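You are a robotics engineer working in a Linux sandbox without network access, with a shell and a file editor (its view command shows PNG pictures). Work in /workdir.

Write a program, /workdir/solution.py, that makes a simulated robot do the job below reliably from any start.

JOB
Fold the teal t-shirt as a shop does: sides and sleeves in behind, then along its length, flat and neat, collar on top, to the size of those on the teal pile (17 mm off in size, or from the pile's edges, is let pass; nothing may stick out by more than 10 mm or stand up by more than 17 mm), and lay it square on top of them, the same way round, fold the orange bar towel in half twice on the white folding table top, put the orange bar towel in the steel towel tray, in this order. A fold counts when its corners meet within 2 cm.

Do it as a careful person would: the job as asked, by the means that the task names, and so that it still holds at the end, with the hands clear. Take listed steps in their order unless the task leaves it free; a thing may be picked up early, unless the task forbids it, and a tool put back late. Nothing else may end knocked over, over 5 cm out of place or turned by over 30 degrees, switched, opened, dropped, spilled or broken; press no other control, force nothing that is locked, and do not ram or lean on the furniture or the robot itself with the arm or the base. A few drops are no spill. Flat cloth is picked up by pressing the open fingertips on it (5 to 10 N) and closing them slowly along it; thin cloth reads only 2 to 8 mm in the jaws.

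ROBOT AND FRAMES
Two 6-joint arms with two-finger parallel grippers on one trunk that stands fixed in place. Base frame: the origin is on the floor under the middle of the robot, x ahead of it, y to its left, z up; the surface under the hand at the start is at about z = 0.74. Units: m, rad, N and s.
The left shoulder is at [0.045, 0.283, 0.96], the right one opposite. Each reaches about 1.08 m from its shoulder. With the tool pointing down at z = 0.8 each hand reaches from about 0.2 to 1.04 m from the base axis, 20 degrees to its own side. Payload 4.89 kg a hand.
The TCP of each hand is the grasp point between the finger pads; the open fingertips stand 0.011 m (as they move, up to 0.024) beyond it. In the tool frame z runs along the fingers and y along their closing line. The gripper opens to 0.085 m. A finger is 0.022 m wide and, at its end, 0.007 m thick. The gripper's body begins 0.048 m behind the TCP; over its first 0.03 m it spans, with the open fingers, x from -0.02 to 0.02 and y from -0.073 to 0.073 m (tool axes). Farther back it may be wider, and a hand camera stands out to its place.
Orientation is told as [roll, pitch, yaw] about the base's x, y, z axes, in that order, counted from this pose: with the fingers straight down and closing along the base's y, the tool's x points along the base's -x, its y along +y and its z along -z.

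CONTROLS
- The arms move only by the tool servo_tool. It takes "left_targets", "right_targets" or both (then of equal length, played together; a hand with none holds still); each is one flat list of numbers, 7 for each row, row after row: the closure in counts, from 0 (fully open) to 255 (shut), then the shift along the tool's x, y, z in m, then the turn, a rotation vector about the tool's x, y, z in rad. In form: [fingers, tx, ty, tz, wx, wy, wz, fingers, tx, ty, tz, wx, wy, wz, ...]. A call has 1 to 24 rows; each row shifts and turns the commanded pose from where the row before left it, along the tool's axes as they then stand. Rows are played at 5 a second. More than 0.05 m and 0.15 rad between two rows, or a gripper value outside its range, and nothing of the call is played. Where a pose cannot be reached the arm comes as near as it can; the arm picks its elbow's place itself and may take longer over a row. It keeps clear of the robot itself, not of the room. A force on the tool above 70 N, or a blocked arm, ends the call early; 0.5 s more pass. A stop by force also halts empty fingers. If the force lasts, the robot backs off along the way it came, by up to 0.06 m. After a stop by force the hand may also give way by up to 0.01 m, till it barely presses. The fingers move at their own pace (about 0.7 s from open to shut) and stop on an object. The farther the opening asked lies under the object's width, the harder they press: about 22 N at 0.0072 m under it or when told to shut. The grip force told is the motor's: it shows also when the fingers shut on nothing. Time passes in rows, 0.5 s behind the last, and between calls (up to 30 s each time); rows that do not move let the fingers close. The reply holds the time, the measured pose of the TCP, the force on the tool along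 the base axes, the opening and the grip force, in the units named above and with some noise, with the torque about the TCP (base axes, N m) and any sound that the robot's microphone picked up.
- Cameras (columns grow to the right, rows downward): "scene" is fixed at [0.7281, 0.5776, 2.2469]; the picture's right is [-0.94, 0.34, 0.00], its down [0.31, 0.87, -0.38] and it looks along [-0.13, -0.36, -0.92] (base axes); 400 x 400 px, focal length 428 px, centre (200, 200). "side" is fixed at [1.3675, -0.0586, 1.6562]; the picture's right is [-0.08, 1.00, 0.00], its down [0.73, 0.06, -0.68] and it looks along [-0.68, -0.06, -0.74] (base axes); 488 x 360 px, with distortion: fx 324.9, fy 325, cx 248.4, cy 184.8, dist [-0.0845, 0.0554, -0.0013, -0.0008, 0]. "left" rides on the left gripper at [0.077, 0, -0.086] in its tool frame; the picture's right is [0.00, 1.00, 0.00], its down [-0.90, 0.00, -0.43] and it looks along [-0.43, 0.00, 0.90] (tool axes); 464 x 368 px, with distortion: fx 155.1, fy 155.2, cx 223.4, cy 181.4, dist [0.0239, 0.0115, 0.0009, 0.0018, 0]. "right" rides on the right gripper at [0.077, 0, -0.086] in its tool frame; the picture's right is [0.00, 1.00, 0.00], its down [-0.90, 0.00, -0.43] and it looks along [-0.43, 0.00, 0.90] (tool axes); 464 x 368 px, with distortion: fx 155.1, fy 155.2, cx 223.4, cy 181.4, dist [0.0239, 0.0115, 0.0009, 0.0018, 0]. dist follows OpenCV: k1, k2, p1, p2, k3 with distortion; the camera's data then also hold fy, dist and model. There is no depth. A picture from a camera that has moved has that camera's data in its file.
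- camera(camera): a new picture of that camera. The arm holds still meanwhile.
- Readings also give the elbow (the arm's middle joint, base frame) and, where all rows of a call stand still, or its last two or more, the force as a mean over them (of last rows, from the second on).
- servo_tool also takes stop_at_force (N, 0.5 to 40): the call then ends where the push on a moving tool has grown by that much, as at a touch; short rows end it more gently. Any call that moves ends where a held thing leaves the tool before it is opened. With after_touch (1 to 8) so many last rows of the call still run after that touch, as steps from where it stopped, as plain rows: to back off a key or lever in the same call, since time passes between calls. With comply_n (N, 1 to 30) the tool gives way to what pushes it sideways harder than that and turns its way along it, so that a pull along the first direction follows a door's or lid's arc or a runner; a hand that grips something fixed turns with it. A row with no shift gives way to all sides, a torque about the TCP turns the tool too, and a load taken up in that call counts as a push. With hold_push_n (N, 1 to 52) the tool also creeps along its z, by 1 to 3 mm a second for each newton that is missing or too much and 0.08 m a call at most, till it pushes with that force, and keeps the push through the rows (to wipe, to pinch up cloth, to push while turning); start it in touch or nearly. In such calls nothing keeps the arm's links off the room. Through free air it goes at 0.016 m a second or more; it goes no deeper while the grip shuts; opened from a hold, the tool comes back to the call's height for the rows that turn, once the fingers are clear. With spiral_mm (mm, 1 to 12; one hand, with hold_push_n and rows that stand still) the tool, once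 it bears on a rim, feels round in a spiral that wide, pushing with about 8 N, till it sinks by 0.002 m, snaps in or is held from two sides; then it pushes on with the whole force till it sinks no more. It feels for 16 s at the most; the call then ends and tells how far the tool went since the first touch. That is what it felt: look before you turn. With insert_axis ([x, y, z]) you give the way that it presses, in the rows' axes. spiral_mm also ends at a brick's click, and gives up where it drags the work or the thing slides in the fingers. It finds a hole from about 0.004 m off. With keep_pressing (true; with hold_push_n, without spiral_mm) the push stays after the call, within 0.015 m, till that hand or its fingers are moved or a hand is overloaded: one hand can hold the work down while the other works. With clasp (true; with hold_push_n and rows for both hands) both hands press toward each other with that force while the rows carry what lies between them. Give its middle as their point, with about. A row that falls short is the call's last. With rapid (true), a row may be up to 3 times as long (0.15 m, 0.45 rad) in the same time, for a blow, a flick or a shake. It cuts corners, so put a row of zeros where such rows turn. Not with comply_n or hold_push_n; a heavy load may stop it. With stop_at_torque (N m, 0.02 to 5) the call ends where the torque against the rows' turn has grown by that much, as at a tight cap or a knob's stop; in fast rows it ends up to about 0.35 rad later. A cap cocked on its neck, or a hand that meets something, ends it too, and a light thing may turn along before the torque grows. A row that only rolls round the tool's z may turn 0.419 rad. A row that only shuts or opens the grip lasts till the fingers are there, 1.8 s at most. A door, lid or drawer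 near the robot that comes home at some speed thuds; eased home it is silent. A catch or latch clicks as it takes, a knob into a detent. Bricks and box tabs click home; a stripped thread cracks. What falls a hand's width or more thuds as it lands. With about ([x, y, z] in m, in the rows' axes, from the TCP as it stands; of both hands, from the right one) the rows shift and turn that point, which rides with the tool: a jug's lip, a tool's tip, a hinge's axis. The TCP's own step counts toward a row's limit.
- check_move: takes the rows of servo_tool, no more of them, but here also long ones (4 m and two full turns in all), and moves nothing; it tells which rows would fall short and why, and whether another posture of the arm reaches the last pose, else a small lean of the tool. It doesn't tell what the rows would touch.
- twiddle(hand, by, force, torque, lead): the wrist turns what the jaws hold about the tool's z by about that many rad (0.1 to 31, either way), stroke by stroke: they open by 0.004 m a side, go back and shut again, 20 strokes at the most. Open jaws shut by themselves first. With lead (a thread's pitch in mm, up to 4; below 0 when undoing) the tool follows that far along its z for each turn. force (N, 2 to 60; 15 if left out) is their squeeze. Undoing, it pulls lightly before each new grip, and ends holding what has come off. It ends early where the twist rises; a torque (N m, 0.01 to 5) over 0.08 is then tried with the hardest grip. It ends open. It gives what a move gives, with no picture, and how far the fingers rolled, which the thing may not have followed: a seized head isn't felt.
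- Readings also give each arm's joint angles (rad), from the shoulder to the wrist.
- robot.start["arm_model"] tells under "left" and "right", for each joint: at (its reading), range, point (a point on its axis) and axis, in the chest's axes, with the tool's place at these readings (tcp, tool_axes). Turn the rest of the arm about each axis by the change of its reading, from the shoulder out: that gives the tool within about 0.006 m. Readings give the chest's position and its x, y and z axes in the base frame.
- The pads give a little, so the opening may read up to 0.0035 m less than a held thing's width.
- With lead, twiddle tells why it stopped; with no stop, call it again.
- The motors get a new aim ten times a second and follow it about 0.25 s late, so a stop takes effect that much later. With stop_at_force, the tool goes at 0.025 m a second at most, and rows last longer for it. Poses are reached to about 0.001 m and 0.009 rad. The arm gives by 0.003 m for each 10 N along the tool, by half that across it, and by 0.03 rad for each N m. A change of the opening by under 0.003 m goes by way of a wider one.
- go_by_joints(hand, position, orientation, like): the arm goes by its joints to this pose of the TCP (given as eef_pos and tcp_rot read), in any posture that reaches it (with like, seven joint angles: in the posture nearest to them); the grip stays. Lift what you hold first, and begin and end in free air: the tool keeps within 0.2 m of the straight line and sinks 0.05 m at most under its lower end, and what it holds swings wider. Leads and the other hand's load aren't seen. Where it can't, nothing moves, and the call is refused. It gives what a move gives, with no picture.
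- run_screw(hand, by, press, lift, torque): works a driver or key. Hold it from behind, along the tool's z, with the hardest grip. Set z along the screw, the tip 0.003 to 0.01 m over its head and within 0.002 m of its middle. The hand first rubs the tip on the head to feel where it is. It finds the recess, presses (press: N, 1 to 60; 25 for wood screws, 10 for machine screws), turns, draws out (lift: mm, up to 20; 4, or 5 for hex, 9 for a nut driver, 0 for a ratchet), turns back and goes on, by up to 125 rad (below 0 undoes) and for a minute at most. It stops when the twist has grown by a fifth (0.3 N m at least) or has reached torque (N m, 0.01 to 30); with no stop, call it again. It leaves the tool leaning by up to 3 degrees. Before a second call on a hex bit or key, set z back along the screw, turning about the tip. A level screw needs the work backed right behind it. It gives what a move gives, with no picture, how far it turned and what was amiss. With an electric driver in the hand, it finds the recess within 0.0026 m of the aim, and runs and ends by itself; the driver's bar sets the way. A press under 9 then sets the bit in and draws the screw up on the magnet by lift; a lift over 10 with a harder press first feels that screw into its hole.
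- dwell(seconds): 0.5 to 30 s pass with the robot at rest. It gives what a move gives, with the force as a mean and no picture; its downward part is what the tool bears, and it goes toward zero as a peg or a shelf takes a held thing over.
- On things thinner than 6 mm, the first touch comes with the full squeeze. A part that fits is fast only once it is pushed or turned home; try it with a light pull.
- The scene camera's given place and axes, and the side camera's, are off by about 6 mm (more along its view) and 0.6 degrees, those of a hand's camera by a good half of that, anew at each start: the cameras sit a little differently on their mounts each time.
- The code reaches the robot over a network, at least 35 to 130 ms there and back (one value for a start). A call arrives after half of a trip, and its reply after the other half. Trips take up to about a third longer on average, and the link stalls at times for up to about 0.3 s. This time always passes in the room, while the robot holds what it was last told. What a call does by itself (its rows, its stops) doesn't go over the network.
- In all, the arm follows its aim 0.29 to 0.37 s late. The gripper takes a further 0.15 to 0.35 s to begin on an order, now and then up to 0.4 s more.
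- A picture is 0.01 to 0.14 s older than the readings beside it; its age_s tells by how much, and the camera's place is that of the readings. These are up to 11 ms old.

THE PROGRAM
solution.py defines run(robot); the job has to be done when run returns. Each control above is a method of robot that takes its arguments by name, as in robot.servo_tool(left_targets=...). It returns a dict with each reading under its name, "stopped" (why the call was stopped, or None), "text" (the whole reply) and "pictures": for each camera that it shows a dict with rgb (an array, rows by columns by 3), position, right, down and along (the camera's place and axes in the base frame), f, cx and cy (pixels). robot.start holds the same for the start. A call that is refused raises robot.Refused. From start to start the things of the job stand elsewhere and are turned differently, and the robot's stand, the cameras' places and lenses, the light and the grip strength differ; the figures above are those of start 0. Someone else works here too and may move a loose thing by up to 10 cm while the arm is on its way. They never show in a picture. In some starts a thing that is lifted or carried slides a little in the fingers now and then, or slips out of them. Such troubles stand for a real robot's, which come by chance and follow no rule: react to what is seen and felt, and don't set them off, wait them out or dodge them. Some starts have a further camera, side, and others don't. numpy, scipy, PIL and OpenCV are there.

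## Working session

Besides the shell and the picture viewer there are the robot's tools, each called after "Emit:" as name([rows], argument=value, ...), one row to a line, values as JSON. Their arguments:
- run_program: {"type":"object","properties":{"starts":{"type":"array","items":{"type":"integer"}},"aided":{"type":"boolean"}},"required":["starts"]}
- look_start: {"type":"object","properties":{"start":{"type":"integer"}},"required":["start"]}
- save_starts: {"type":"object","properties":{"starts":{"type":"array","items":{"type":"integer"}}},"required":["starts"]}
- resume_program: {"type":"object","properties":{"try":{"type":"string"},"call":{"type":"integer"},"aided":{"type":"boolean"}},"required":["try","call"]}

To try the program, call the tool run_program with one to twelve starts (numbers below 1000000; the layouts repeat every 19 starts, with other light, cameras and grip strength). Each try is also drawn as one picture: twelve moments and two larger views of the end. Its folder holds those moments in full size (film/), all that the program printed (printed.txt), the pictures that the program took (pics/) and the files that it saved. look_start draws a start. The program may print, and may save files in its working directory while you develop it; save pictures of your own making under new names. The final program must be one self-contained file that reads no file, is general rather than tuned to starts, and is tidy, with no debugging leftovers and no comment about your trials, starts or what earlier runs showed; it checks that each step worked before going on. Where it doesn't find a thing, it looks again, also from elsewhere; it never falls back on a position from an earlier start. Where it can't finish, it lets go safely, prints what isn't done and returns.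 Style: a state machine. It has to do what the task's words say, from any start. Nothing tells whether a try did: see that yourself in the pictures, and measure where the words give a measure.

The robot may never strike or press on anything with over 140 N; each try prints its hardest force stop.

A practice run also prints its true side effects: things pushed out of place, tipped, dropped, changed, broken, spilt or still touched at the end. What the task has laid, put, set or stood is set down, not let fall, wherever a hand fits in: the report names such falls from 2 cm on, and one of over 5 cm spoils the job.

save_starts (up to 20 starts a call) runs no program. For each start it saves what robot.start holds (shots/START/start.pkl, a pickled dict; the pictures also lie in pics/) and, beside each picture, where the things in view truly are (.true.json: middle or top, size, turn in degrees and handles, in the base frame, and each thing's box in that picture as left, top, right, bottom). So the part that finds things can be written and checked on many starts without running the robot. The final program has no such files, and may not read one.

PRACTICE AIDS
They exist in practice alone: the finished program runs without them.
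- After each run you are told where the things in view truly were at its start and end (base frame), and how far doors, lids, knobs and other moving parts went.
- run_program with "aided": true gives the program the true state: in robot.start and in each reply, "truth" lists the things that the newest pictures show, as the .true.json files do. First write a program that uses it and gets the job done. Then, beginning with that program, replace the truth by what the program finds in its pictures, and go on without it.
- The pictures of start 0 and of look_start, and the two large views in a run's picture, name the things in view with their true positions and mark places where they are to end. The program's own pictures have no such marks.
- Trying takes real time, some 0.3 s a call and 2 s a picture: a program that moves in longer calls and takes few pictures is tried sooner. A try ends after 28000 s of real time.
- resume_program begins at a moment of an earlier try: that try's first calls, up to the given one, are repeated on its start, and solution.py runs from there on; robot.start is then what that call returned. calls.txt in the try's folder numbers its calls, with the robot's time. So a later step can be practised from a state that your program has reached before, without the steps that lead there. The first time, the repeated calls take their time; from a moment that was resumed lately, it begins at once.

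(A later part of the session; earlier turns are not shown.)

```bash
cd /workdir; cat dev/job.py
```

```text
class Eyes:
    """Looks at the table with the hand cameras."""

    def __init__(self, arms):
        self.arms, self.overviews, self.last_cloth = arms, 0, None

    def overview(self):
        """The whole table, each time from other places."""
        x = (0.65, 0.57, 0.72)[self.overviews % 3]
        self.overviews += 1
        pictures = []
        for y in (0.45, 0.15):
            self.arms.go({hand: [pose((x, y * SIDE[hand]), 1.18, -SIDE[hand] * np.pi / 2, OPEN)] for hand in HANDS})
            pictures += [self.arms.picture(hand) for hand in HANDS]
        self.arms.park()
        return TopView(pictures, (0.65, 0), np.array([0.47, 0.82]), 0.755, 0.004)

    def views(self, centre, z, height, half=0.34, pixel=0.001):
        """Two views with the hand turned by half a turn between them, so that the camera's mounting error cancels."""
        hand, views = hand_for(centre), []
        self.arms.park([other(hand)])
        for yaw in sorted((-np.pi / 2, np.pi / 2), key=lambda yaw: abs(yaw - self.arms.at[hand][YAW])):
            goal = pose(centre + direction(yaw) * (0.077 - 0.13 * height), z + height - 0.11, yaw, OPEN)
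            while goal[0] > 0.5 and posture(hand, goal[None, :3], tool_axes(goal[None]))[1] < 0.02:
                goal[0] -= 0.01
            self.arms.go({hand: [self.arms.raised(hand), goal]})
            views.append(TopView([self.arms.picture(hand)], centre, half, z, pixel))
        return views

    def cloth(self, centre, colour, z, height, apart=None):
        """The outline of the cloth near centre, leaving out what lies in the polygon apart."""
        for _ in range(3):
            blobs = [min(view.blobs(colour, apart), key=lambda blob: np.linalg.norm(blob.centre - centre), default=None)
                     for view in self.views(centre, z, height)]
            if not all(blobs):
                break
            centre = np.mean([blob.centre for blob in blobs], axis=0)
            if all(blob.whole for blob in blobs):
                points = np.vstack([blob.points[::3] - blob.centre + centre for blob in blobs])
                self.last_cloth = points, colour, apart
                return points
            height = min(height + 0.12, 0.56)
        raise Trouble(f"the {colour} cloth is not in view")

    def cloth_shift(self, hands):
        """How far the edges that the hands now see lie from the outline of the cloth that was looked at last."""
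        points, colour, apart = self.last_cloth
        view = TopView([self.arms.picture(hand) for hand in hands], points.mean(0), 0.4, TABLE + 0.005, 0.002)
        edge = [point for blob in view.blobs(colour, apart) for point in blob.edge]
        return np.percentile(cKDTree(points).query(edge)[0], 70) if edge else np.inf

    def pile(self, near):
        one, two = (view.fit_pile(near.headings(6)) for view in self.views(near.origin, PILE_TOP - 0.01, 0.29, 0.27, 0.002))
        if not (one and two and one.agrees(two, 0.025)):
            raise Trouble("the pile is not in view")
        return one.halfway(two)

    def tray(self, near):
        one, two = (view.find_tray(near.headings(3)) for view in self.views(near.origin, RIM_TOP - 0.005, 0.3, 0.27, 0.002))
        if not (one and two and one.agrees(two, 0.025)):
            raise Trouble("the tray is not in view")
        return one.halfway(two)

    def glance_at_pile(self, hand, near):
        """The pile as seen past the shirt that hangs from the hand, from its fold end and its sides."""
        blobs = TopView([self.arms.picture(hand)], near.origin, 0.27, PILE_TOP - 0.01, 0.002, blind=50).blobs("teal")
        edge = largest(blobs).edge if blobs else []
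        if len(edge) < 60:
            return None
        local = near.to_local(edge)
        fit = Fit(edge, 1.04 * PILE_SHAPE, near.angle, near.point(local[:, 0].min() + PILE_SIZE[0] / 2, local[:, 1].mean()))
        return fit if fit.typical < 0.005 else None

    def glance_at_tray(self, hand, near):
        return TopView([self.arms.picture(hand)], near.origin, 0.27, RIM_TOP - 0.005, 0.002).find_tray(near.headings(3))


class Bite(NamedTuple):
    """How to pinch: the opening, the cloth's thickness under the fingers, the push, and what the jaws should then read."""
    opening: float
    thickness: float
    push: float
    least: float
    most: float

    def holds(self, width):
        return self.least <= width <= self.most


def along_path(spots, way, path):
    """Goals for shut hands, from their spots through a path of (shift along way, height over the table[, lean toward way])."""
    def goal(xy, yaw, shift, z, lean=0.0):
        return pose(xy + shift * way, TABLE + z, yaw, 0, lean * way)

    return {hand: [goal(*spot, *stop) for stop in path] for hand, spot in spots.items()}


def drape(hang, lean):
    """The path that lays down cloth hanging so far from its crease.

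    Its two ends are first trailed over the table, so that they meet; the more the wrists lean, the flatter the crease lies.
    """
    path = [(-0.085, hang + 0.032), (-0.05, hang - 0.012), (0.02, hang - 0.022), (hang - 0.037, 0.04), (hang - 0.007, 0.03)]
    return [(shift, z, lean) for shift, z in path]


class Fingers:
    """What the hands do with cloth."""

    def __init__(self, arms):
        self.arms, self.taken, self.way = arms, {}, None

    def hover(self, spots, opening, way, lean=0.0):
        """Brings the open hands over their spots, each a point and a yaw; way points from the cloth's bulk to them."""
        self.taken, self.way = spots, way
        self.arms.go({hand: [self.arms.raised(hand), pose(xy, HOVER, yaw, opening, lean * way),
                             pose(xy, TABLE + 0.03, yaw, opening, lean * way, firm=1)] for hand, (xy, yaw) in spots.items()})

    def lower(self, hands, z):
        self.arms.go({hand: [self.arms.changed(hand, (z - self.arms.at[hand][2]) * UP)] for hand in hands}, step=0.011)

    def rub(self, openings, push, drift):
        """Moves the fingertips slowly along the cloth to new openings; the hand drifts by that share of a finger's way."""
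        rows = {}
        for hand, opening in openings.items():
            start = self.arms.at[hand][WIDTH]
            widths = [start] * 2 + list(np.linspace(start, opening, 7)) + [opening]
            shifts = [drift * (start - width) / 2 + (0.0004 * (row % 2), 0) for row, width in enumerate(widths)]
            rows[hand] = [self.arms.at[hand]] + [self.arms.changed(hand, np.append(shift, 0), width)
                                                 for shift, width in zip(shifts, widths)]
        self.arms.play(rows, hold_push_n=push)

    def set_openings(self, *openings):
        self.arms.play({hand: [self.arms.at[hand]] + [self.arms.changed(hand, width=row[hand]) for row in openings]
                        for hand in openings[0]})

    def shut(self, hands, bite):
        """Shuts the fingers; those that stop on loose cloth before they squeeze it bite again."""
        self.set_openings(dict.fromkeys(hands, 0))
        for _ in range(2):
            loose = [hand for hand in hands if self.arms.squeeze(hand) < 14 or self.arms.width(hand) > bite.most]
            if loose:
                self.set_openings({hand: self.arms.width(hand) + 0.004 for hand in loose}, dict.fromkeys(loose, 0))

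    def pinch(self, hands, bite, drift=0.0):
        """Pinches up the cloth; a hand that gets too little tries wider, one that gets a wad spreads it and tries narrower."""
        above, drift = {hand: self.arms.at[hand].copy() for hand in hands}, drift * self.way
        for _ in range(3):
            self.lower(hands, TABLE + bite.thickness)
            self.rub(dict.fromkeys(hands, 0.016), bite.push, drift)
            self.shut(hands, bite)
            hands = [hand for hand in hands if not bite.holds(self.arms.width(hand))]
            if not hands:
                return
            wads = [hand for hand in hands if self.arms.width(hand) > bite.most]
            self.set_openings(dict.fromkeys(hands, 0.016))
            if wads:
                self.rub({hand: above[hand][WIDTH] + 0.008 for hand in wads}, bite.push / 2, drift)
            for hand in hands:
                above[hand][WIDTH] += -0.006 if hand in wads else 0.008
            self.arms.go({hand: [self.arms.changed(hand, 0.004 * UP), self.arms.changed(hand, 0.025 * UP), above[hand]]
                          for hand in hands})
        raise Trouble("the fingers get no good hold of the cloth")

    def carry(self, goals, step=0.033, most_lean=0.9):
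        """Moves with cloth in the hands and makes sure that it is still there."""
        self.arms.go(goals, step, most_lean)
        if any(self.arms.width(hand) < 0.001 for hand in goals):
            raise Trouble("the cloth slipped out")

    def let_go(self, hands, width, drift=(0, 0)):
        self.set_openings(dict.fromkeys(hands, width))
        goals = {}
        for hand in hands:
            out = np.append(drift, 0) - 0.035 * tool_axes(self.arms.at[hand])[:, 2]
            clear = self.arms.changed(hand, out)
            goals[hand] = [clear, pose(clear, clear[2] + 0.06, clear[YAW], width)]
        self.arms.go(goals, step=0.025)

    def put_back(self):
        """Lays what hangs from the hands back on the table, trailing behind them, and lets go."""
        hands, goals = [hand for hand in HANDS if self.arms.at[hand][WIDTH] < 0.02], {}
        for hand in hands:
            (xy, yaw), here = self.taken[hand], self.arms.at[hand]
            drop = here[2] - TABLE - 0.03
            if drop > 0.1 or (drop > 0.02 and np.linalg.norm(here[:2] - xy) < 0.15):
                goals[hand] = [pose(xy - drop / 2 * self.way, here[2], yaw, 0), pose(xy + drop / 2 * self.way, TABLE + 0.03, yaw, 0)]
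        if goals:
            with suppress(Trouble):
                self.arms.go(goals, 0.033)
        if hands:
            self.let_go(hands, 0.025)

    def share_out(self, points, way, paths):
        """Gives each hand the point that suits the two arms best, and from there that point's path."""
        yaw, options = closing_yaw(way), []
        for hands in (HANDS, HANDS[::-1]):
            spots = {hand: (xy, yaw) for hand, xy in zip(hands, points)}
            goals = {hand: along_path(spots, way, path)[hand] for hand, path in zip(hands, paths)}
            down = Plan(self.arms.at, {hand: [pose(xy, HOVER, yaw, 0), pose(xy, TABLE, yaw, 0, firm=1)]
                                       for hand, xy in zip(hands, points)})
            travel = sum(np.linalg.norm(xy - self.arms.at[hand][:2]) for hand, xy in zip(hands, points))
            options.append((down.cost + Plan(down.end(), goals, 0.033).cost + 1e-3 * travel, spots, goals))
        return min(options, key=lambda option: option[0])[1:]

    def nudge(self, hand, strokes, yaw, z):
        """Pushes the side of the fingers along each level stroke, and draws it back again."""
        def at(xy, above=0.0):
            return pose(xy, z + above, yaw, 0.02, firm=1)

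        first, last = strokes[0][0], strokes[-1][0]
        self.arms.go({hand: [self.arms.raised(hand), pose(first, HOVER, yaw, 0.02), at(first, 0.04), at(first, 0.01), at(first)]})
        self.arms.go({hand: [at(xy) for start, end in strokes for xy in (start, start, end, end, end, start)]}, step=0.011)
        self.arms.go({hand: [at(last, 0.04), pose(last, HOVER, yaw, 0.02)]})

    def pat(self, hand, points, yaw, z):
        """Presses the open fingertips down to the height z at each point in turn; between them they rise clear of any ridge."""
        z -= OPEN_TIP_RISE
        self.arms.go({hand: [self.arms.raised(hand), pose(points[0], HOVER, yaw, OPEN)]})
        self.arms.go({hand: [pose(xy, z + above, yaw, OPEN, firm=1) for xy in points
                             for above in (0.08, 0.08, 0.04, 0.012, 0.003, 0, 0, 0.035, 0.08, 0.08)]})


SIDE_GRIPS = (0.04, 0.385)
FIRST_CREASE = (0.084, 0.083)
FIRST_LIFT = 0.105
STRIP_WIDTHS = (0.165, 0.165)
WAIST = 0.22
WAIST_GRIPS = (0.045, -0.055)
EARLY = 0.08
PRE_TURN = 14.5
SHOULDER_TURN = 0.45
MOST_LEAN = 0.95
TAUT = 0.042
SIDE_BITE = Bite(0.038, 0.002, 6, 0.0024, 0.007)
WAIST_BITE = Bite(0.048, 0.005, 6, 0.0045, 0.0105)
PACKET_BITE = Bite(0.056, 0.012, 4, 0.0045, 0.014)
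TOWEL_BITE = Bite(0.045, 0.002, 6, 0.0012, 0.005)
HALF_TOWEL_BITE = Bite(0.05, 0.003, 5, 0.002, 0.006)
RIDGE_BITE = Bite(0.05, 0.003, 5, 0.003, 0.0075)
QUARTER_TOWEL_BITE = Bite(0.038, 0.007, 4, 0.003, 0.0075)
PATS = [(0.013, -0.03), (0.013, -0.01), (0.013, 0.01), (0.013, 0.03), (0.038, 0.023), (0.038, 0), (0.038, -0.023),
        (0.07, -0.03), (0.07, 0.03), (0.095, 0), (0.115, 0.03), (0.115, -0.03),
        (0.14, 0), (0.16, -0.03), (0.16, 0.03), (0.19, 0.03), (0.19, -0.03)]
NUDGES = (-0.04, -0.01, 0.02, 0.05, 0.08)
NEAT_SIDE = 0.085
NUDGE_Z = 0.782
FINGER_WIDTH = 0.022
MOST_VISITS = 9
MOST_RECOVERIES = 4
SHIRT_SLACK = 0.017
CORNER_SLACK = 0.02


def waist_spots(shirt, along, near):
    """Each hand's point and yaw on a line across the shirt."""
    side = SIDE[near] * np.sign(shirt.across[1])
    return {hand: (shirt.point(along, side * across), closing_yaw(shirt.along, -SIDE[hand] * np.pi / 2))
            for hand, across in zip((near, other(near)), WAIST_GRIPS)}


def corners_meet(towel):
    """Whether the outline is no larger than a quarter of the towel with its corners meeting."""
    return (np.ptp(towel.local, axis=0) - TOWEL_SIZE / 2).max() < CORNER_SLACK


class Slope:
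    """The line down which the hanging shirt is laid on the pile, collar end first.

    Where the far hand cannot reach its foot, that hand lets go early; if that is not enough, the slope ends short
    and the near hand draws the shirt on.
    """

    def __init__(self, pile, near):
        self.pile, self.near = pile, near
        for miss in np.arange(0, 0.25, 0.01):
            self.early, self.short = min(miss, EARLY), max(0, miss - EARLY)
            poses = self.poses(self.early, self.short)
            if Plan(poses, {hand: [poses[hand]] * 4 for hand in HANDS}, most_lean=MOST_LEAN).shortfall() < 0.002:
                return
        raise Trouble("the pile is out of reach")

    def poses(self, back, short, above=0.0):
        """Both hands, so far back from the foot of a slope that ends so far short, and so far above it."""
        foot = waist_spots(self.pile, 0.035 - PILE_SIZE[0] / 2, self.near)[self.near][0]
        across = self.pile.to_local(foot)[1]
        grip = Place(foot - short * unit(foot - self.pile.origin), self.pile.angle + (PRE_TURN * short - SHOULDER_TURN) * across)
        z = PILE_TOP + 0.035 + max(back / 4, 1.025 * back - 0.0155) + above
        spots = waist_spots(Place(grip.point(0, -across), grip.angle), back, self.near)
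        return {hand: pose(xy, z, yaw, 0) for hand, (xy, yaw) in spots.items()}

    def descent(self):
        """The goals of both hands; near their end they draw the shirt taut together, which keeps it square."""
        last = max(self.early, 0.02)
        stops = [self.poses(back, self.short, above) for back, above in ((last + 0.055, 0), (last, TAUT), (last, 0), (self.early, 0))]
< truncated lines 298-356 >
...ere to go on."""
        view = self.eyes.overview()
        self.tray = view.find_tray(np.radians(np.arange(-90, 90, 4)))
        towels = view.blobs("orange")
        if not self.shirt_laid:
            self.pile = view.find_pile(np.radians(np.arange(-90, 90, 9)))
        if not (self.pile and self.tray and towels):
            raise Trouble("the pile, the tray or the towel is not in view")
        self.near = hand_for(self.pile.origin)
        self.far, self.towel_at = other(self.near), largest(towels).centre
        if self.towel_laid and np.linalg.norm(self.towel_at - self.tray.origin) < 0.15:
            return State.INSPECT_TRAY
        if self.towel_begun:
            return self.look(State.INSPECT_TOWEL, self.towel_at, 0.38)
        shirts = [blob for blob in view.blobs("teal", self.round_pile()) if blob.area > 0.02]
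        if shirts:
            return self.look(State.INSPECT_SHIRT, largest(shirts).centre, 0.52)
        if not self.shirt_laid:
            raise Trouble("the shirt is not in view")
        return State.INSPECT_STACK

    def look(self, state, centre, height):
        """Goes on to an inspection that looks at centre from that height."""
        self.look_at, self.look_height = centre, height
        return state

    def round_pile(self):
        return self.pile.to_base(box_shape(PILE_SIZE + 0.035))

    def inspect_shirt(self):
        """Tells from the outline how far the shirt is folded."""
        points = self.eyes.cloth(self.look_at, "teal", TABLE + 0.005, self.look_height, self.round_pile())
        angles = [self.shirt.angle] if self.shirt else np.arange(4) * np.pi / 2
        stages = [(State.FOLD_FIRST_SIDE, 0, shirt_shape(FLAT_SIDE, FLAT_SIDE)),
                  (State.FOLD_SECOND_SIDE, 1, shirt_shape(FOLDED_SIDE, FLAT_SIDE)),
                  (State.FOLD_SECOND_SIDE, -1, shirt_shape(FLAT_SIDE, FOLDED_SIDE)),
                  (State.LIFT_STRIP, 0, shirt_shape(FOLDED_SIDE, FOLDED_SIDE)), (State.LIFT_PACKET, 0, 1.04 * PILE_SHAPE)]
        fits = [best_fit(points, shape, angles) for _, _, shape in stages]
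        best = int(np.argmin([fit.error for fit in fits]))
        if fits[best].error > 0.014:
            raise Trouble("the shirt lies in no known shape")
        self.shirt, (state, self.folded_side, _) = fits[best], stages[best]
        return state

    def approach(self, spots, opening, way, lean=0.0):
        """Goes to the spots and makes sure that the cloth is still there."""
        self.fingers.hover(spots, opening, way, lean)
        if self.eyes.cloth_shift(spots) > 0.014:
            raise Trouble("the cloth is no longer where it was")

    def fold_under(self, points, way, paths, bite):
        """Lifts the cloth at two points of the crease till the flap hangs, and lays it down over the flap."""
        self.arms.park()
        spots, goals = self.fingers.share_out(points, way, paths)
        self.approach(spots, bite.opening, way)
        self.fingers.pinch(HANDS, bite)
        self.fingers.carry(goals)
        self.fingers.let_go(HANDS, 0.02, 0.01 * way)

    def fold_first_side(self):
        """The lift is so low that the sleeve's tip doubles back and cannot stick out on the other side."""
        side = -np.sign(self.shirt.across @ (self.pile.origin - self.shirt.origin))
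        points = [self.shirt.point(along, side * across) for along, across in zip(SIDE_GRIPS, FIRST_CREASE)]
        path = [(-0.02, 0.07), (-0.07, FIRST_LIFT), (FIRST_LIFT - 0.1, 0.035), (FIRST_LIFT - 0.07, 0.03)]
        self.fold_under(points, side * self.shirt.across, [path] * 2, SIDE_BITE)
        return self.look(State.INSPECT_SHIRT, self.shirt.point(0.22, side * 0.03), 0.42)

    def fold_second_side(self):
        """Swings the second crease up about the first one; the hem end comes out narrower, so that it hides under the chest."""
        side, ridge = self.folded_side, SIDE_BITE.opening / 2
        edge = self.shirt.edge(1, side * FOLDED_SIDE[0][1], (0.03, 0.4))
        points = [self.shirt.point(along, edge(along) - side * width) for along, width in zip(SIDE_GRIPS, STRIP_WIDTHS)]
        paths = [[(width - ridge) * direction(angle) - (width, 0) for angle in np.radians([22, 45, 68, 90])]
                 + [(-ridge - 0.02, 0.033), (-ridge + 0.002, 0.03)] for width in STRIP_WIDTHS]
        self.fold_under(points, -side * self.shirt.across, paths, SIDE_BITE)
        return self.look(State.INSPECT_SHIRT, self.shirt.point(0.22, 0), 0.3)

    def aim_at_pile(self):
        self.pile = self.eyes.pile(self.pile)
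        self.arms.park()
        if self.pile.along @ self.shirt.along < 0:
            raise Trouble("the shirt lies the other way round than the pile")

    def lift_strip(self):
        """Lifts the shirt by its waist, so that it hangs in half."""
        self.aim_at_pile()
        spots = waist_spots(self.shirt, WAIST, self.near)
        self.approach(spots, WAIST_BITE.opening, -self.shirt.along)
        self.fingers.pinch(HANDS, WAIST_BITE)
        self.fingers.carry(along_path(spots, self.shirt.along, [(0.15, 0.22), (0.15, 0.29)]))
        return State.LAY_SHIRT

    def lift_packet(self):
        """Takes up a shirt that was put back folded, by its last crease."""
        self.aim_at_pile()
        spots = waist_spots(self.shirt, 0.018 - PILE_SIZE[0] / 2, self.near)
        self.approach(spots, PACKET_BITE.opening, -self.shirt.along)
        self.fingers.pinch(HANDS, PACKET_BITE, drift=-1)
        self.fingers.carry(along_path(spots, self.shirt.along, [(0.02, 0.06), (0.1, 0.29)]))
        return State.LAY_SHIRT

    def lay_shirt(self):
        """Brings the shirt to the pile, makes sure that the pile is still there, and lays the shirt on it."""
        slope, near, far = Slope(self.pile, self.near), self.near, self.far
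        early, short = slope.early, slope.short
        top = slope.poses(0.225, short)
        for back in (0, 0.06):
            self.fingers.carry({hand: [top[hand] + pose(back * self.pile.along, 0, 0, 0)] for hand in HANDS})
            seen = self.eyes.glance_at_pile(near, self.pile)
            if seen:
                break
        if not seen:
            raise Trouble("the pile is no longer in view")
        if not seen.agrees(self.pile, 0.022):
            self.pile = seen
            return State.LAY_SHIRT
        if back:
            self.fingers.carry({hand: [top[hand]] for hand in HANDS})
        self.fingers.carry(slope.descent(), 0.025, MOST_LEAN + 0.05)
        self.shirt_laid, self.patted = True, False
        if early:
            self.fingers.let_go([far], 0.025)
            self.arms.go({far: [self.arms.changed(far, (-0.1, 0.15 * SIDE[far], 0.03))]})
            self.fingers.carry({near: [slope.poses(*at)[near] for at in ((min(early, 0.02), short), (0, short), (0, 0))]}, 0.015)
        self.fingers.let_go([near] if early else HANDS, 0.025, -0.01 * self.pile.along)
        return State.INSPECT_STACK

    def inspect_stack(self):
        """Measures the shirt against the pile's edges."""
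        self.stack = self.pile.to_local(self.eyes.cloth(self.pile.origin, "teal", PILE_TOP + 0.016, 0.28))
        low, high = np.percentile(self.stack, (1, 99), axis=0)
        off = np.abs([low + PILE_SIZE / 2, high - PILE_SIZE / 2, high - low - PILE_SIZE]).max()
        if off > 0.06:
            raise Trouble("the shirt does not lie on the pile")
        if not self.patted:
            return State.PAT_STACK
        self.tick("shirt", off <= SHIRT_SLACK, f"the shirt lies {1000 * off:.0f} mm off the pile's size or edges")
        self.towel_begun = True
        return self.look(State.INSPECT_TOWEL, self.towel_at, 0.38)

    def tick(self, step, good, flaw):
        self.undone[step] = flaw
        if good:
            del self.undone[step]

    def square_stack(self):
        """Nudges in what bulges or peeps out at the shirt's sides."""
        along, across = self.stack.T
        for side in (1, -1):
            edges = {at: (side * across[np.abs(along - at) < 0.017]).max(initial=0) + FINGER_WIDTH / 2 for at in NUDGES}
            start, goal = max(edges.values()) + 0.012, NEAT_SIDE + FINGER_WIDTH / 2
            strokes = [(self.pile.point(at, side * start), self.pile.point(at, side * end))
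                       for end in np.arange(goal, start, 0.009)[::-1] for at, edge in edges.items() if edge > end + 0.003]
            if strokes:
                self.fingers.nudge(self.near, strokes, closing_yaw(self.pile.along, -SIDE[self.near] * np.pi / 2), NUDGE_Z)
        self.squared = True
        return State.INSPECT_STACK

    def pat_stack(self):
        """Pats the shirt flat, from its last crease to its collar."""
        along, across = self.stack.T
        end = np.percentile(along, 5)
        sides = across[np.abs(along - end - 0.04) < 0.02]
        crease = Place(self.pile.point(end, (sides.min() + sides.max()) / 2), self.pile.angle)
        self.fingers.pat(self.near, crease.to_base(np.array(PATS)), closing_yaw(crease.across), PILE_TOP + 0.005)
        self.patted = True
        return State.INSPECT_STACK

    def inspect_towel(self):
        """Tells from the outline how far the towel is folded."""
        points = self.eyes.cloth(self.look_at, "orange", TABLE + 0.003, self.look_height)
        stages = [(State.FOLD_TOWEL_ONCE, (1, 1)), (State.FOLD_TOWEL_TWICE, (1, 0.5)), (State.LIFT_TOWEL, (0.5, 0.5))]
        fits = [best_fit(points, box_shape(TOWEL_SIZE * share), np.radians([0, 45, 90, -45])) for _, share in stages]
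        best = int(np.argmin([fit.error for fit in fits]))
        self.towel, state = fits[best], stages[best][0]
        if self.towel.error > 0.014:
            raise Trouble("the towel lies in no known shape")
        if state is State.FOLD_TOWEL_ONCE and np.linalg.norm(self.towel.origin - self.folding_place()) > 0.05:
            return State.SLIDE_TOWEL
        if state is State.LIFT_TOWEL:
            self.tick("folds", corners_meet(self.towel), "the towel's corners do not meet")
        return state

    def folding_place(self):
        return np.array([0.63, 0.08 * SIDE[self.far]])

    def slide_towel(self):
        """Draws the flat towel over the table to where both hands reach it."""
        hand, shift = hand_for(self.towel.origin), self.folding_place() - self.towel.origin
        self.approach({hand: (self.towel.origin + 0.105 * unit(shift), closing_yaw(leftward(shift)))}, OPEN, unit(shift))
        self.fingers.lower([hand], TABLE - 0.007)
        self.arms.play({hand: [self.arms.at[hand]] * 6}, hold_push_n=4)
        self.arms.go({hand: [self.arms.changed(hand, np.append(shift, 0))]}, step=0.025, hold_push_n=4)
        return self.look(State.INSPECT_TOWEL, self.folding_place(), 0.38)

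    def fold_towel_once(self):
        way = self.towel.across * np.sign(self.towel.across[1]) * SIDE[self.near]
        path = [(0, 0.08)] + drape(TOWEL_SIZE[1] / 2 - 0.016, lean=0.8)
        self.fold_under([self.towel.point(along, 0) for along in (-0.145, 0.145)], way, [path] * 2, TOWEL_BITE)
        return self.look(State.INSPECT_TOWEL, self.towel.origin + 0.05 * way, 0.28)

    def fold_towel_twice(self):
        """One hand pinches both layers at the first crease and raises a ridge across the middle, which the other takes."""
        self.arms.park()
        towel, near, far = self.towel, self.near, self.far
        self.crease = way = -towel.along * np.sign(towel.along[0])
        first_crease = towel.across * np.sign(towel.across[1]) * SIDE[near]
        spots = {hand: (towel.origin + first_crease * across, closing_yaw(way, -SIDE[hand] * np.pi / 2))
                 for hand, across in ((near, TOWEL_SIZE[1] / 4 - 0.01), (far, 0.02 - TOWEL_SIZE[1] / 4))}
        self.approach(spots, HALF_TOWEL_BITE.opening, way)
        self.fingers.pinch([near], HALF_TOWEL_BITE)
        self.fingers.carry({near: [self.arms.changed(near, 0.02 * UP)]}, 0.011)
        self.fingers.lower([far], TABLE + 0.012)
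        self.fingers.shut([far], RIDGE_BITE)
        if not RIDGE_BITE.holds(self.arms.width(far)):
            self.fingers.set_openings({far: RIDGE_BITE.opening})
            self.fingers.pinch([far], RIDGE_BITE)
        self.fingers.carry(along_path(spots, way, [(0, 0.06), (0, 0.1)] + drape(TOWEL_SIZE[0] / 2 - 0.016, lean=0.3)))
        self.fingers.let_go(HANDS, 0.025, 0.01 * way)
        return self.look(State.INSPECT_TOWEL, towel.origin + 0.085 * way, 0.25)

    def lift_towel(self):
        """Takes the towel by its last crease, so that it hangs folded."""
        hand, towel = self.near, self.towel
        self.tray = self.eyes.tray(self.tray)
        self.crease = way = towel.along * np.sign(towel.along @ self.crease)
        spots = {hand: (towel.origin + way * (TOWEL_SIZE[0] / 4 - 0.006), closing_yaw(way, SIDE[hand] * np.pi / 2))}
        self.approach(spots, QUARTER_TOWEL_BITE.opening, way, lean=0.1)
        self.fingers.pinch([hand], QUARTER_TOWEL_BITE, drift=-1)
        self.fingers.carry(along_path(spots, -way, [(0.024, 0.045), (0.044, 0.08), (0.084, 0.19)]), 0.025)
        return State.LAY_TOWEL

    def lay_towel(self):
        """Brings the towel to the tray, makes sure that the tray is still there, and lays the towel in, loose end first."""
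        hand, tray = self.near, self.tray
        yaw, turn = self.fingers.taken[hand][1], wrap(tray.angle - self.towel.angle, np.pi)
        if abs(yaw + turn) > 2.3:
            turn -= np.pi * np.sign(turn)
        way = turning(turn) @ self.crease

        def over(shift, z):
            return pose(tray.origin + shift * way, TABLE + z, yaw + turn, 0)

        for shift, z in ((-0.14, 0.19), (-0.03, 0.27)):
            self.fingers.carry({hand: [over(shift, z)]})
            seen = self.eyes.glance_at_tray(hand, tray)
            if seen:
                break
        if not seen:
            raise Trouble("the tray is no longer in view")
        if not seen.agrees(tray, 0.016):
            self.tray = seen
            return State.LAY_TOWEL
        path = [(-0.14, 0.19), (-0.14, 0.145), (-0.08, 0.135), (0.033, 0.04), (0.063, 0.025)]
        self.fingers.carry({hand: [over(shift, z) for shift, z in path]}, 0.025)
        self.towel_laid, self.crease = True, way
        self.fingers.let_go([hand], 0.035)
        return State.INSPECT_TRAY

    def inspect_tray(self):
        """Makes sure that the towel lies inside the rim, still folded."""
        self.tray = tray = self.eyes.tray(self.tray)
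        points = self.eyes.cloth(tray.origin, "orange", TABLE + 0.008, 0.25)
        towel = best_fit(points, box_shape(TOWEL_SIZE / 2), tray.angle + np.radians([0, 45, 90, -45]))
        inside = (np.abs(tray.to_local(points)) < TRAY_RIM / 2).all()
        self.tick("tray", inside, "the towel lies over the tray's rim")
        if not corners_meet(towel):
            self.undone["folds"] = "the towel's corners do not meet"
        return State.DONE


def run(robot):
    Job(robot).work()
```

```bash
cd /workdir; cat dev/x11.py; cat dev/log.py; cat dev/build.py
```

```text
def prepare():
    plain = Fingers.nudge

    def nudge(self, hand, strokes, yaw, z):
        robot, count = self.arms.robot, [0]

        class R:
            @staticmethod
            def servo_tool(**k):
                r = robot.servo_tool(**k); count[0] += 1
                if count[0] > 1 and r[hand + "_eef_pos"][2] < 0.815:
                    robot.camera(camera=hand); PICS[0] += 1
                    note("   nudgepic", PICS[0] - 1, r[hand + "_eef_pos"], r[hand + "_wrist_force"], r["stopped"])
                return r
        self.arms.robot = R
        try:
            plain(self, hand, strokes, yaw, z)
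        finally:
            self.arms.robot = robot
    Fingers.nudge = nudge
    spy(Fingers, "nudge", lambda s, o, hand, strokes, *a: show(s.arms, "nudged %d" % len(strokes), [hand]))

    def inspect_stack(self):
        self.stack = self.pile.to_local(self.eyes.cloth(self.pile.origin, "teal", PILE_TOP + 0.012, 0.284))
        truth(self.arms, "folded teal t-shirt")
        self.todo = getattr(self, "todo", list(V.get("order", "SPS")))
        if not self.todo:
            return State.DONE
        return {"S": State.SQUARE_STACK, "P": State.PAT_STACK}[self.todo.pop(0)]
    Job.inspect_stack = inspect_stack


import time
T0 = time.time()
LOG = open("log.txt", "w")
V = {}
PICS = [0]


def note(*a):
    print(*a, file=LOG, flush=True)


def show(A, tag, hands=HANDS):
    r = A.reply
    note("  ", tag, "t=%.1f real=%.0f" % (r["time"], time.time() - T0), r["stopped"] or "", *["| %s %s w%.1f f%.0f Fz%.1f" % (h[0], np.round(A.measured(h)[:6], 3).tolist(), 1000 * A.width(h), r[h + "_grip_force"], A.push(h)) for h in hands])


def truth(A, name):
    for o in A.reply.get("truth") or []:
        if o["name"] == name: note("   TRUTH", name[:6], o["centre"], o.get("corners", o.get("yaw")), o.get("top_z", ""))


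def spy(cls, name, after=None, before=None):
    real = getattr(cls, name)

    def wrapped(self, *a, **k):
        if before: before(self, *a, **k)
        try:
            out = real(self, *a, **k)
        except Trouble as e:
            if cls is Job: show(self.arms, "TROUBLE %s" % e)
            raise
        if after: after(self, out, *a, **k)
        return out
    setattr(cls, name, wrapped)


def counted(self, out, camera):
    PICS[0] += 1


def play_note(self, out, paths, **k):
    if not out: show(self, "CUT")


def where(p):
    return "%s %.1f" % (p.origin.round(4), np.degrees(p.angle)) if p else None


def fit_note(f):
    note("   fit", where(f), "err %.4f %.4f" % (f.error, f.typical), "extent", f.local.min(0).round(3), f.local.max(0).round(3))


spy(Arms, "picture", counted)
spy(Arms, "play", play_note)
spy(Fingers, "rub", lambda s, o, hands, *a, **k: show(s.arms, "gathered", hands))
spy(Fingers, "set_openings", lambda s, o, *rows: show(s.arms, "shut" if len(rows) == 1 else "rebite", rows[0]) if not any(rows[-1].values()) else None)
spy(Fingers, "carry", lambda s, o, goals, *a: show(s.arms, "carried", list(goals)))
spy(Fingers, "pat", lambda s, o, hand, *a: show(s.arms, "patted", [hand]))
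spy(Eyes, "cloth", lambda s, o, centre, colour, *a: (note("   pics", PICS[0] - 2, PICS[0] - 1), truth(s.arms, "teal t-shirt" if colour == "teal" else "orange bar towel")))
spy(Eyes, "pile", lambda s, o, *a: (note("   pile", where(o)), truth(s.arms, "folded teal t-shirt")))
spy(Eyes, "tray", lambda s, o, *a: (note("   tray", where(o)), truth(s.arms, "steel towel tray")))
spy(Eyes, "cloth_shift", lambda s, o, hands: note("   shift %.4f hoverpics" % o, PICS[0] - len(hands)))
spy(Eyes, "glance_at_pile", lambda s, o, *a: note("   overpics", where(o), PICS[0] - 1))
spy(Eyes, "glance_at_tray", lambda s, o, *a: note("   traypics", where(o), PICS[0] - 1))
spy(Slope, "__init__", lambda s, o, *a: note("   slope early %.2f short %.2f" % (s.early, s.short)))
AFTER = {"inspect_shirt": lambda s: fit_note(s.shirt), "inspect_towel": lambda s: fit_note(s.towel),
         "inspect_stack": lambda s: note("   stack", s.stack.min(0).round(3), s.stack.max(0).round(3))}
HOOK = [None]


def instrument(state):
    name = state.name.lower()

    def after(s, out):
        AFTER.get(name, lambda s: None)(s)
        if HOOK[0]: HOOK[0](state.name, s)
    spy(Job, name, after, lambda s: note(state.name, "t=%.1f" % s.arms.reply["time"]))


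def run(robot):
    V.update(VARIANTS.get(robot.start["left_eef_pos"][0]) or {}); note(V)
    globals().update({k: v for k, v in V.items() if k.isupper()})
    HOOK[0] = robot.hook if type(robot).__name__ == "Mock" else None
    if not globals().get("READY"):
        globals()["READY"] = True
        prepare()
        for state in State:
            if state is not State.DONE: instrument(state)
    job = Job(robot)
    job.work()
    note("END", job.undone, "t=%.1f real=%.0f" % (job.arms.reply["time"], time.time() - T0))
import sys,pickle
# usage: build.py exp.py "{start:variant,...}"
V=eval(sys.argv[2])
K={pickle.load(open(f'shots/{s}/start.pkl','rb'))['left_eef_pos'][0]:v for s,v in V.items()}
assert len(K)==len(V)
open('solution.py','w').write(''.join(open(f).read() for f in ['dev/motion.py','dev/vision.py','dev/job.py','dev/log.py',sys.argv[1]])+'\n\nVARIANTS = %r\n'%K)
print(list(V))
```

Emit:
run_program(starts=[20,23,26,27,19,22,24,31,36,32,34,30], aided=true)

```text
start 20: the program ran to its end; ended at 340 s after 131 calls; force stops 0; side effects: none; picture: runs/025_start20/film.png
truly, at the start (base frame, m): teal t-shirt middle [0.661, -0.05, 0.742]; orange bar towel middle [0.619, 0.413, 0.741]; white folding table top top [0.73, -0.05, 0.74], turned -90.0 degrees; towel tray top [0.885, -0.49, 0.744], turned 56.0 degrees; folded teal t-shirt middle [0.581, -0.372, 0.771], turned -100.0 degrees; folded teal t-shirt middle [0.577, -0.384, 0.75], turned -103.0 degrees
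truly, at the end (base frame, m): teal t-shirt middle [0.559, -0.355, 0.793]; orange bar towel middle [0.619, 0.413, 0.741]; white folding table top top [0.73, -0.05, 0.74], turned -90.0 degrees; towel tray top [0.885, -0.49, 0.744], turned 56.0 degrees; folded teal t-shirt middle [0.575, -0.359, 0.771], turned -98.0 degrees; folded teal t-shirt middle [0.574, -0.381, 0.75], turned -102.0 degrees
Not done: the shirt is not folded and on the pile; the towel is not folded twice; the towel is not in the tray

start 23: the program ran to its end; ended at 349 s after 120 calls; force stops 0; side effects: none; picture: runs/025_start23/film.png
truly, at the start (base frame, m): teal t-shirt middle [0.639, 0.1, 0.742]; orange bar towel middle [0.689, -0.357, 0.741]; white folding table top top [0.57, 0.1, 0.74], turned 90.0 degrees; towel tray top [0.428, 0.576, 0.744], turned 92.0 degrees; folded teal t-shirt middle [0.697, 0.438, 0.771], turned 79.0 degrees; folded teal t-shirt middle [0.7, 0.449, 0.75], turned 76.0 degrees
truly, at the end (base frame, m): teal t-shirt middle [0.714, 0.426, 0.793]; orange bar towel middle [0.689, -0.357, 0.741]; white folding table top top [0.57, 0.1, 0.74], turned 90.0 degrees; towel tray top [0.428, 0.576, 0.744], turned 92.0 degrees; steel towel tray middle [0.428, 0.576, 0.75], turned 92.0 degrees; folded teal t-shirt middle [0.697, 0.43, 0.771], turned 79.0 degrees; folded teal t-shirt middle [0.701, 0.447, 0.75], turned 76.0 degrees
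Not done: the shirt is not folded and on the pile; the towel is not folded twice; the towel is not in the tray

start 26: the program ran to its end; ended at 295 s after 117 calls; force stops 0; side effects: none; picture: runs/025_start26/film.png
truly, at the start (base frame, m): teal t-shirt middle [0.661, -0.05, 0.742]; orange bar towel middle [0.634, 0.403, 0.741]; white folding table top top [0.73, -0.05, 0.74], turned -90.0 degrees; towel tray top [0.846, -0.523, 0.744], turned 116.0 degrees; folded teal t-shirt middle [0.549, -0.399, 0.771], turned -81.0 degrees; folded teal t-shirt middle [0.551, -0.402, 0.75], turned -84.0 degrees
truly, at the end (base frame, m): teal t-shirt middle [0.532, -0.399, 0.793]; orange bar towel middle [0.634, 0.403, 0.741]; white folding table top top [0.73, -0.05, 0.74], turned -90.0 degrees; towel tray top [0.846, -0.523, 0.744], turned 116.0 degrees; folded teal t-shirt middle [0.544, -0.398, 0.771], turned -79.0 degrees; folded teal t-shirt middle [0.55, -0.404, 0.75], turned -84.0 degrees
Not done: the shirt is not folded and on the pile; the towel is not folded twice; the towel is not in the tray

start 27: the program ran to its end; ended at 316 s after 120 calls; force stops 0; side effects: none; picture: runs/025_start27/film.png
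truly, at the start (base frame, m): teal t-shirt middle [0.639, 0.0, 0.742]; orange bar towel middle [0.68, -0.456, 0.741]; white folding table top top [0.57, 0.0, 0.74], turned 90.0 degrees; towel tray top [0.426, 0.453, 0.744], turned -144.0 degrees
truly, at the end (base frame, m): teal t-shirt middle [0.76, 0.382, 0.792]; orange bar towel middle [0.68, -0.456, 0.741]; white folding table top top [0.57, 0.0, 0.74], turned 90.0 degrees; towel tray top [0.426, 0.453, 0.744], turned -144.0 degrees; steel towel tray middle [0.426, 0.453, 0.75], turned -144.0 degrees; folded teal t-shirt middle [0.74, 0.379, 0.771], turned 106.0 degrees; folded teal t-shirt middle [0.736, 0.385, 0.75], turned 103.0 degrees
Not done: the shirt is not folded and on the pile; the towel is not folded twice; the towel is not in the tray

start 19: the program ran to its end; ended at 338 s after 137 calls; force stops 0; side effects: none; picture: runs/025_start19/film.png
truly, at the start (base frame, m): teal t-shirt middle [0.689, 0.049, 0.742]; orange bar towel middle [0.773, -0.39, 0.741]; white folding table top top [0.62, 0.05, 0.74], turned 90.0 degrees; towel tray top [0.432, 0.435, 0.744], turned -90.0 degrees; folded teal t-shirt middle [0.741, 0.411, 0.771], turned 119.0 degrees; folded teal t-shirt middle [0.738, 0.423, 0.75], turned 116.0 degrees; steel towel tray middle [0.432, 0.435, 0.75], turned -90.0 degrees
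truly, at the end (base frame, m): teal t-shirt middle [0.759, 0.409, 0.793]; orange bar towel middle [0.773, -0.39, 0.741]; white folding table top top [0.62, 0.05, 0.74], turned 90.0 degrees; towel tray top [0.432, 0.435, 0.744], turned -90.0 degrees; steel towel tray middle [0.432, 0.435, 0.75], turned -90.0 degrees; folded teal t-shirt middle [0.748, 0.409, 0.771], turned 121.0 degrees; folded teal t-shirt middle [0.74, 0.424, 0.75], turned 117.0 degrees
Not done: the shirt is not folded and on the pile; the towel is not folded twice; the towel is not in the tray

start 22: the program ran to its end; ended at 334 s after 121 calls; force stops 0; side effects: none; picture: runs/025_start22/film.png
truly, at the start (base frame, m): teal t-shirt middle [0.689, -0.001, 0.742]; orange bar towel middle [0.755, -0.452, 0.741]; white folding table top top [0.62, 0.0, 0.74], turned 90.0 degrees; towel tray top [0.516, 0.42, 0.744], turned 166.0 degrees; folded teal t-shirt middle [0.818, 0.381, 0.771], turned 91.0 degrees; steel towel tray middle [0.516, 0.42, 0.75], turned 166.0 degrees
truly, at the end (base frame, m): teal t-shirt middle [0.839, 0.37, 0.792]; orange bar towel middle [0.755, -0.452, 0.741]; white folding table top top [0.62, 0.0, 0.74], turned 90.0 degrees; towel tray top [0.516, 0.42, 0.744], turned 166.0 degrees; steel towel tray middle [0.516, 0.42, 0.75], turned 166.0 degrees
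Not done: the shirt is not folded and on the pile; the towel is not folded twice; the towel is not in the tray

start 24: the program ran to its end; ended at 290 s after 118 calls; force stops 0; side effects: none; picture: runs/025_start24/film.png
truly, at the start (base frame, m): teal t-shirt middle [0.661, -0.05, 0.742]; orange bar towel middle [0.595, 0.401, 0.741]; white folding table top top [0.73, -0.05, 0.74], turned -90.0 degrees; towel tray top [0.915, -0.502, 0.744], turned -8.0 degrees; folded teal t-shirt middle [0.569, -0.418, 0.771], turned -104.0 degrees; folded teal t-shirt middle [0.565, -0.428, 0.75], turned -106.0 degrees
truly, at the end (base frame, m): teal t-shirt middle [0.557, -0.411, 0.793]; orange bar towel middle [0.595, 0.401, 0.741]; white folding table top top [0.73, -0.05, 0.74], turned -90.0 degrees; towel tray top [0.915, -0.502, 0.744], turned -8.0 degrees; folded teal t-shirt middle [0.567, -0.415, 0.771], turned -102.0 degrees; folded teal t-shirt middle [0.564, -0.428, 0.75], turned -106.0 degrees
Not done: the shirt is not folded and on the pile; the towel is not folded twice; the towel is not in the tray

start 31: the program ran to its end; ended at 314 s after 111 calls; force stops 0; side effects: none; picture: runs/025_start31/film.png
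truly, at the start (base frame, m): teal t-shirt middle [0.639, 0.049, 0.742]; orange bar towel middle [0.683, -0.429, 0.741]; white folding table top top [0.57, 0.05, 0.74], turned 90.0 degrees; towel tray top [0.419, 0.468, 0.744], turned 23.0 degrees; folded teal t-shirt middle [0.732, 0.397, 0.771], turned 88.0 degrees; folded teal t-shirt middle [0.733, 0.407, 0.75], turned 86.0 degrees; steel towel tray middle [0.419, 0.468, 0.75], turned 23.0 degrees
truly, at the end (base frame, m): teal t-shirt middle [0.751, 0.387, 0.792]; orange bar towel middle [0.683, -0.429, 0.741]; white folding table top top [0.57, 0.05, 0.74], turned 90.0 degrees; towel tray top [0.419, 0.468, 0.744], turned 23.0 degrees; steel towel tray middle [0.419, 0.468, 0.75], turned 23.0 degrees; folded teal t-shirt middle [0.732, 0.388, 0.771], turned 89.0 degrees; folded teal t-shirt middle [0.733, 0.405, 0.75], turned 86.0 degrees
Not done: the shirt is not folded and on the pile; the towel is not folded twice; the towel is not in the tray

start 36: the program ran to its end; ended at 363 s after 135 calls; force stops 0; side effects: none; picture: runs/025_start36/film.png
truly, at the start (base frame, m): teal t-shirt middle [0.689, 0.0, 0.742]; orange bar towel middle [0.748, -0.466, 0.741]; white folding table top top [0.62, 0.0, 0.74], turned 90.0 degrees; towel tray top [0.506, 0.403, 0.744], turned -175.0 degrees; folded teal t-shirt middle [0.813, 0.322, 0.771], turned 91.0 degrees; steel towel tray middle [0.506, 0.403, 0.75], turned -175.0 degrees; folded teal t-shirt middle [0.814, 0.33, 0.75], turned 88.0 degrees
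truly, at the end (base frame, m): teal t-shirt middle [0.839, 0.312, 0.793]; orange bar towel middle [0.748, -0.466, 0.741]; white folding table top top [0.62, 0.0, 0.74], turned 90.0 degrees; towel tray top [0.506, 0.403, 0.744], turned -175.0 degrees; steel towel tray middle [0.506, 0.403, 0.75], turned -175.0 degrees
Not done: the shirt is not folded and on the pile; the towel is not folded twice; the towel is not in the tray

start 32: the program ran to its end; ended at 327 s after 123 calls; force stops 0; side effects: none; picture: runs/025_start32/film.png
truly, at the start (base frame, m): teal t-shirt middle [0.689, 0.099, 0.742]; orange bar towel middle [0.769, -0.373, 0.741]; white folding table top top [0.62, 0.1, 0.74], turned 90.0 degrees; towel tray top [0.503, 0.538, 0.744], turned 88.0 degrees; folded teal t-shirt middle [0.76, 0.492, 0.771], turned 90.0 degrees
truly, at the end (base frame, m): teal t-shirt middle [0.778, 0.478, 0.792]; orange bar towel middle [0.769, -0.373, 0.741]; white folding table top top [0.62, 0.1, 0.74], turned 90.0 degrees; towel tray top [0.503, 0.538, 0.744], turned 88.0 degrees; steel towel tray middle [0.503, 0.538, 0.75], turned 88.0 degrees; folded teal t-shirt middle [0.762, 0.484, 0.771], turned 91.0 degrees; folded teal t-shirt middle [0.762, 0.501, 0.75], turned 87.0 degrees
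Not done: the shirt is not folded and on the pile; the towel is not folded twice; the towel is not in the tray

start 34: the program ran to its end; ended at 321 s after 127 calls; force stops 0; side effects: none; picture: runs/025_start34/film.png
truly, at the start (base frame, m): teal t-shirt middle [0.689, 0.0, 0.742]; orange bar towel middle [0.737, -0.471, 0.741]; white folding table top top [0.62, 0.0, 0.74], turned 90.0 degrees; towel tray top [0.554, 0.438, 0.744], turned -81.0 degrees; folded teal t-shirt middle [0.817, 0.343, 0.771], turned 89.0 degrees; folded teal t-shirt middle [0.819, 0.353, 0.75], turned 86.0 degrees; steel towel tray middle [0.554, 0.438, 0.75], turned -81.0 degrees
truly, at the end (base frame, m): teal t-shirt middle [0.837, 0.339, 0.793]; orange bar towel middle [0.737, -0.471, 0.741]; white folding table top top [0.62, 0.0, 0.74], turned 90.0 degrees; towel tray top [0.554, 0.438, 0.744], turned -81.0 degrees; steel towel tray middle [0.554, 0.438, 0.75], turned -81.0 degrees
Not done: the shirt is not folded and on the pile; the towel is not folded twice; the towel is not in the tray

start 30: the program ran to its end; ended at 335 s after 121 calls; force stops 0; side effects: none; picture: runs/025_start30/film.png
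truly, at the start (base frame, m): teal t-shirt middle [0.689, -0.05, 0.742]; orange bar towel middle [0.759, -0.492, 0.741]; white folding table top top [0.62, -0.05, 0.74], turned 90.0 degrees; towel tray top [0.499, 0.361, 0.744], turned -139.0 degrees; folded teal t-shirt middle [0.801, 0.272, 0.771], turned 87.0 degrees; steel towel tray middle [0.499, 0.361, 0.75], turned -139.0 degrees
truly, at the end (base frame, m): teal t-shirt middle [0.817, 0.253, 0.792]; orange bar towel middle [0.759, -0.492, 0.741]; white folding table top top [0.62, -0.05, 0.74], turned 90.0 degrees; towel tray top [0.499, 0.361, 0.744], turned -139.0 degrees; steel towel tray middle [0.499, 0.361, 0.75], turned -139.0 degrees
Not done: the shirt is not folded and on the pile; the towel is not folded twice; the towel is not in the tray
```

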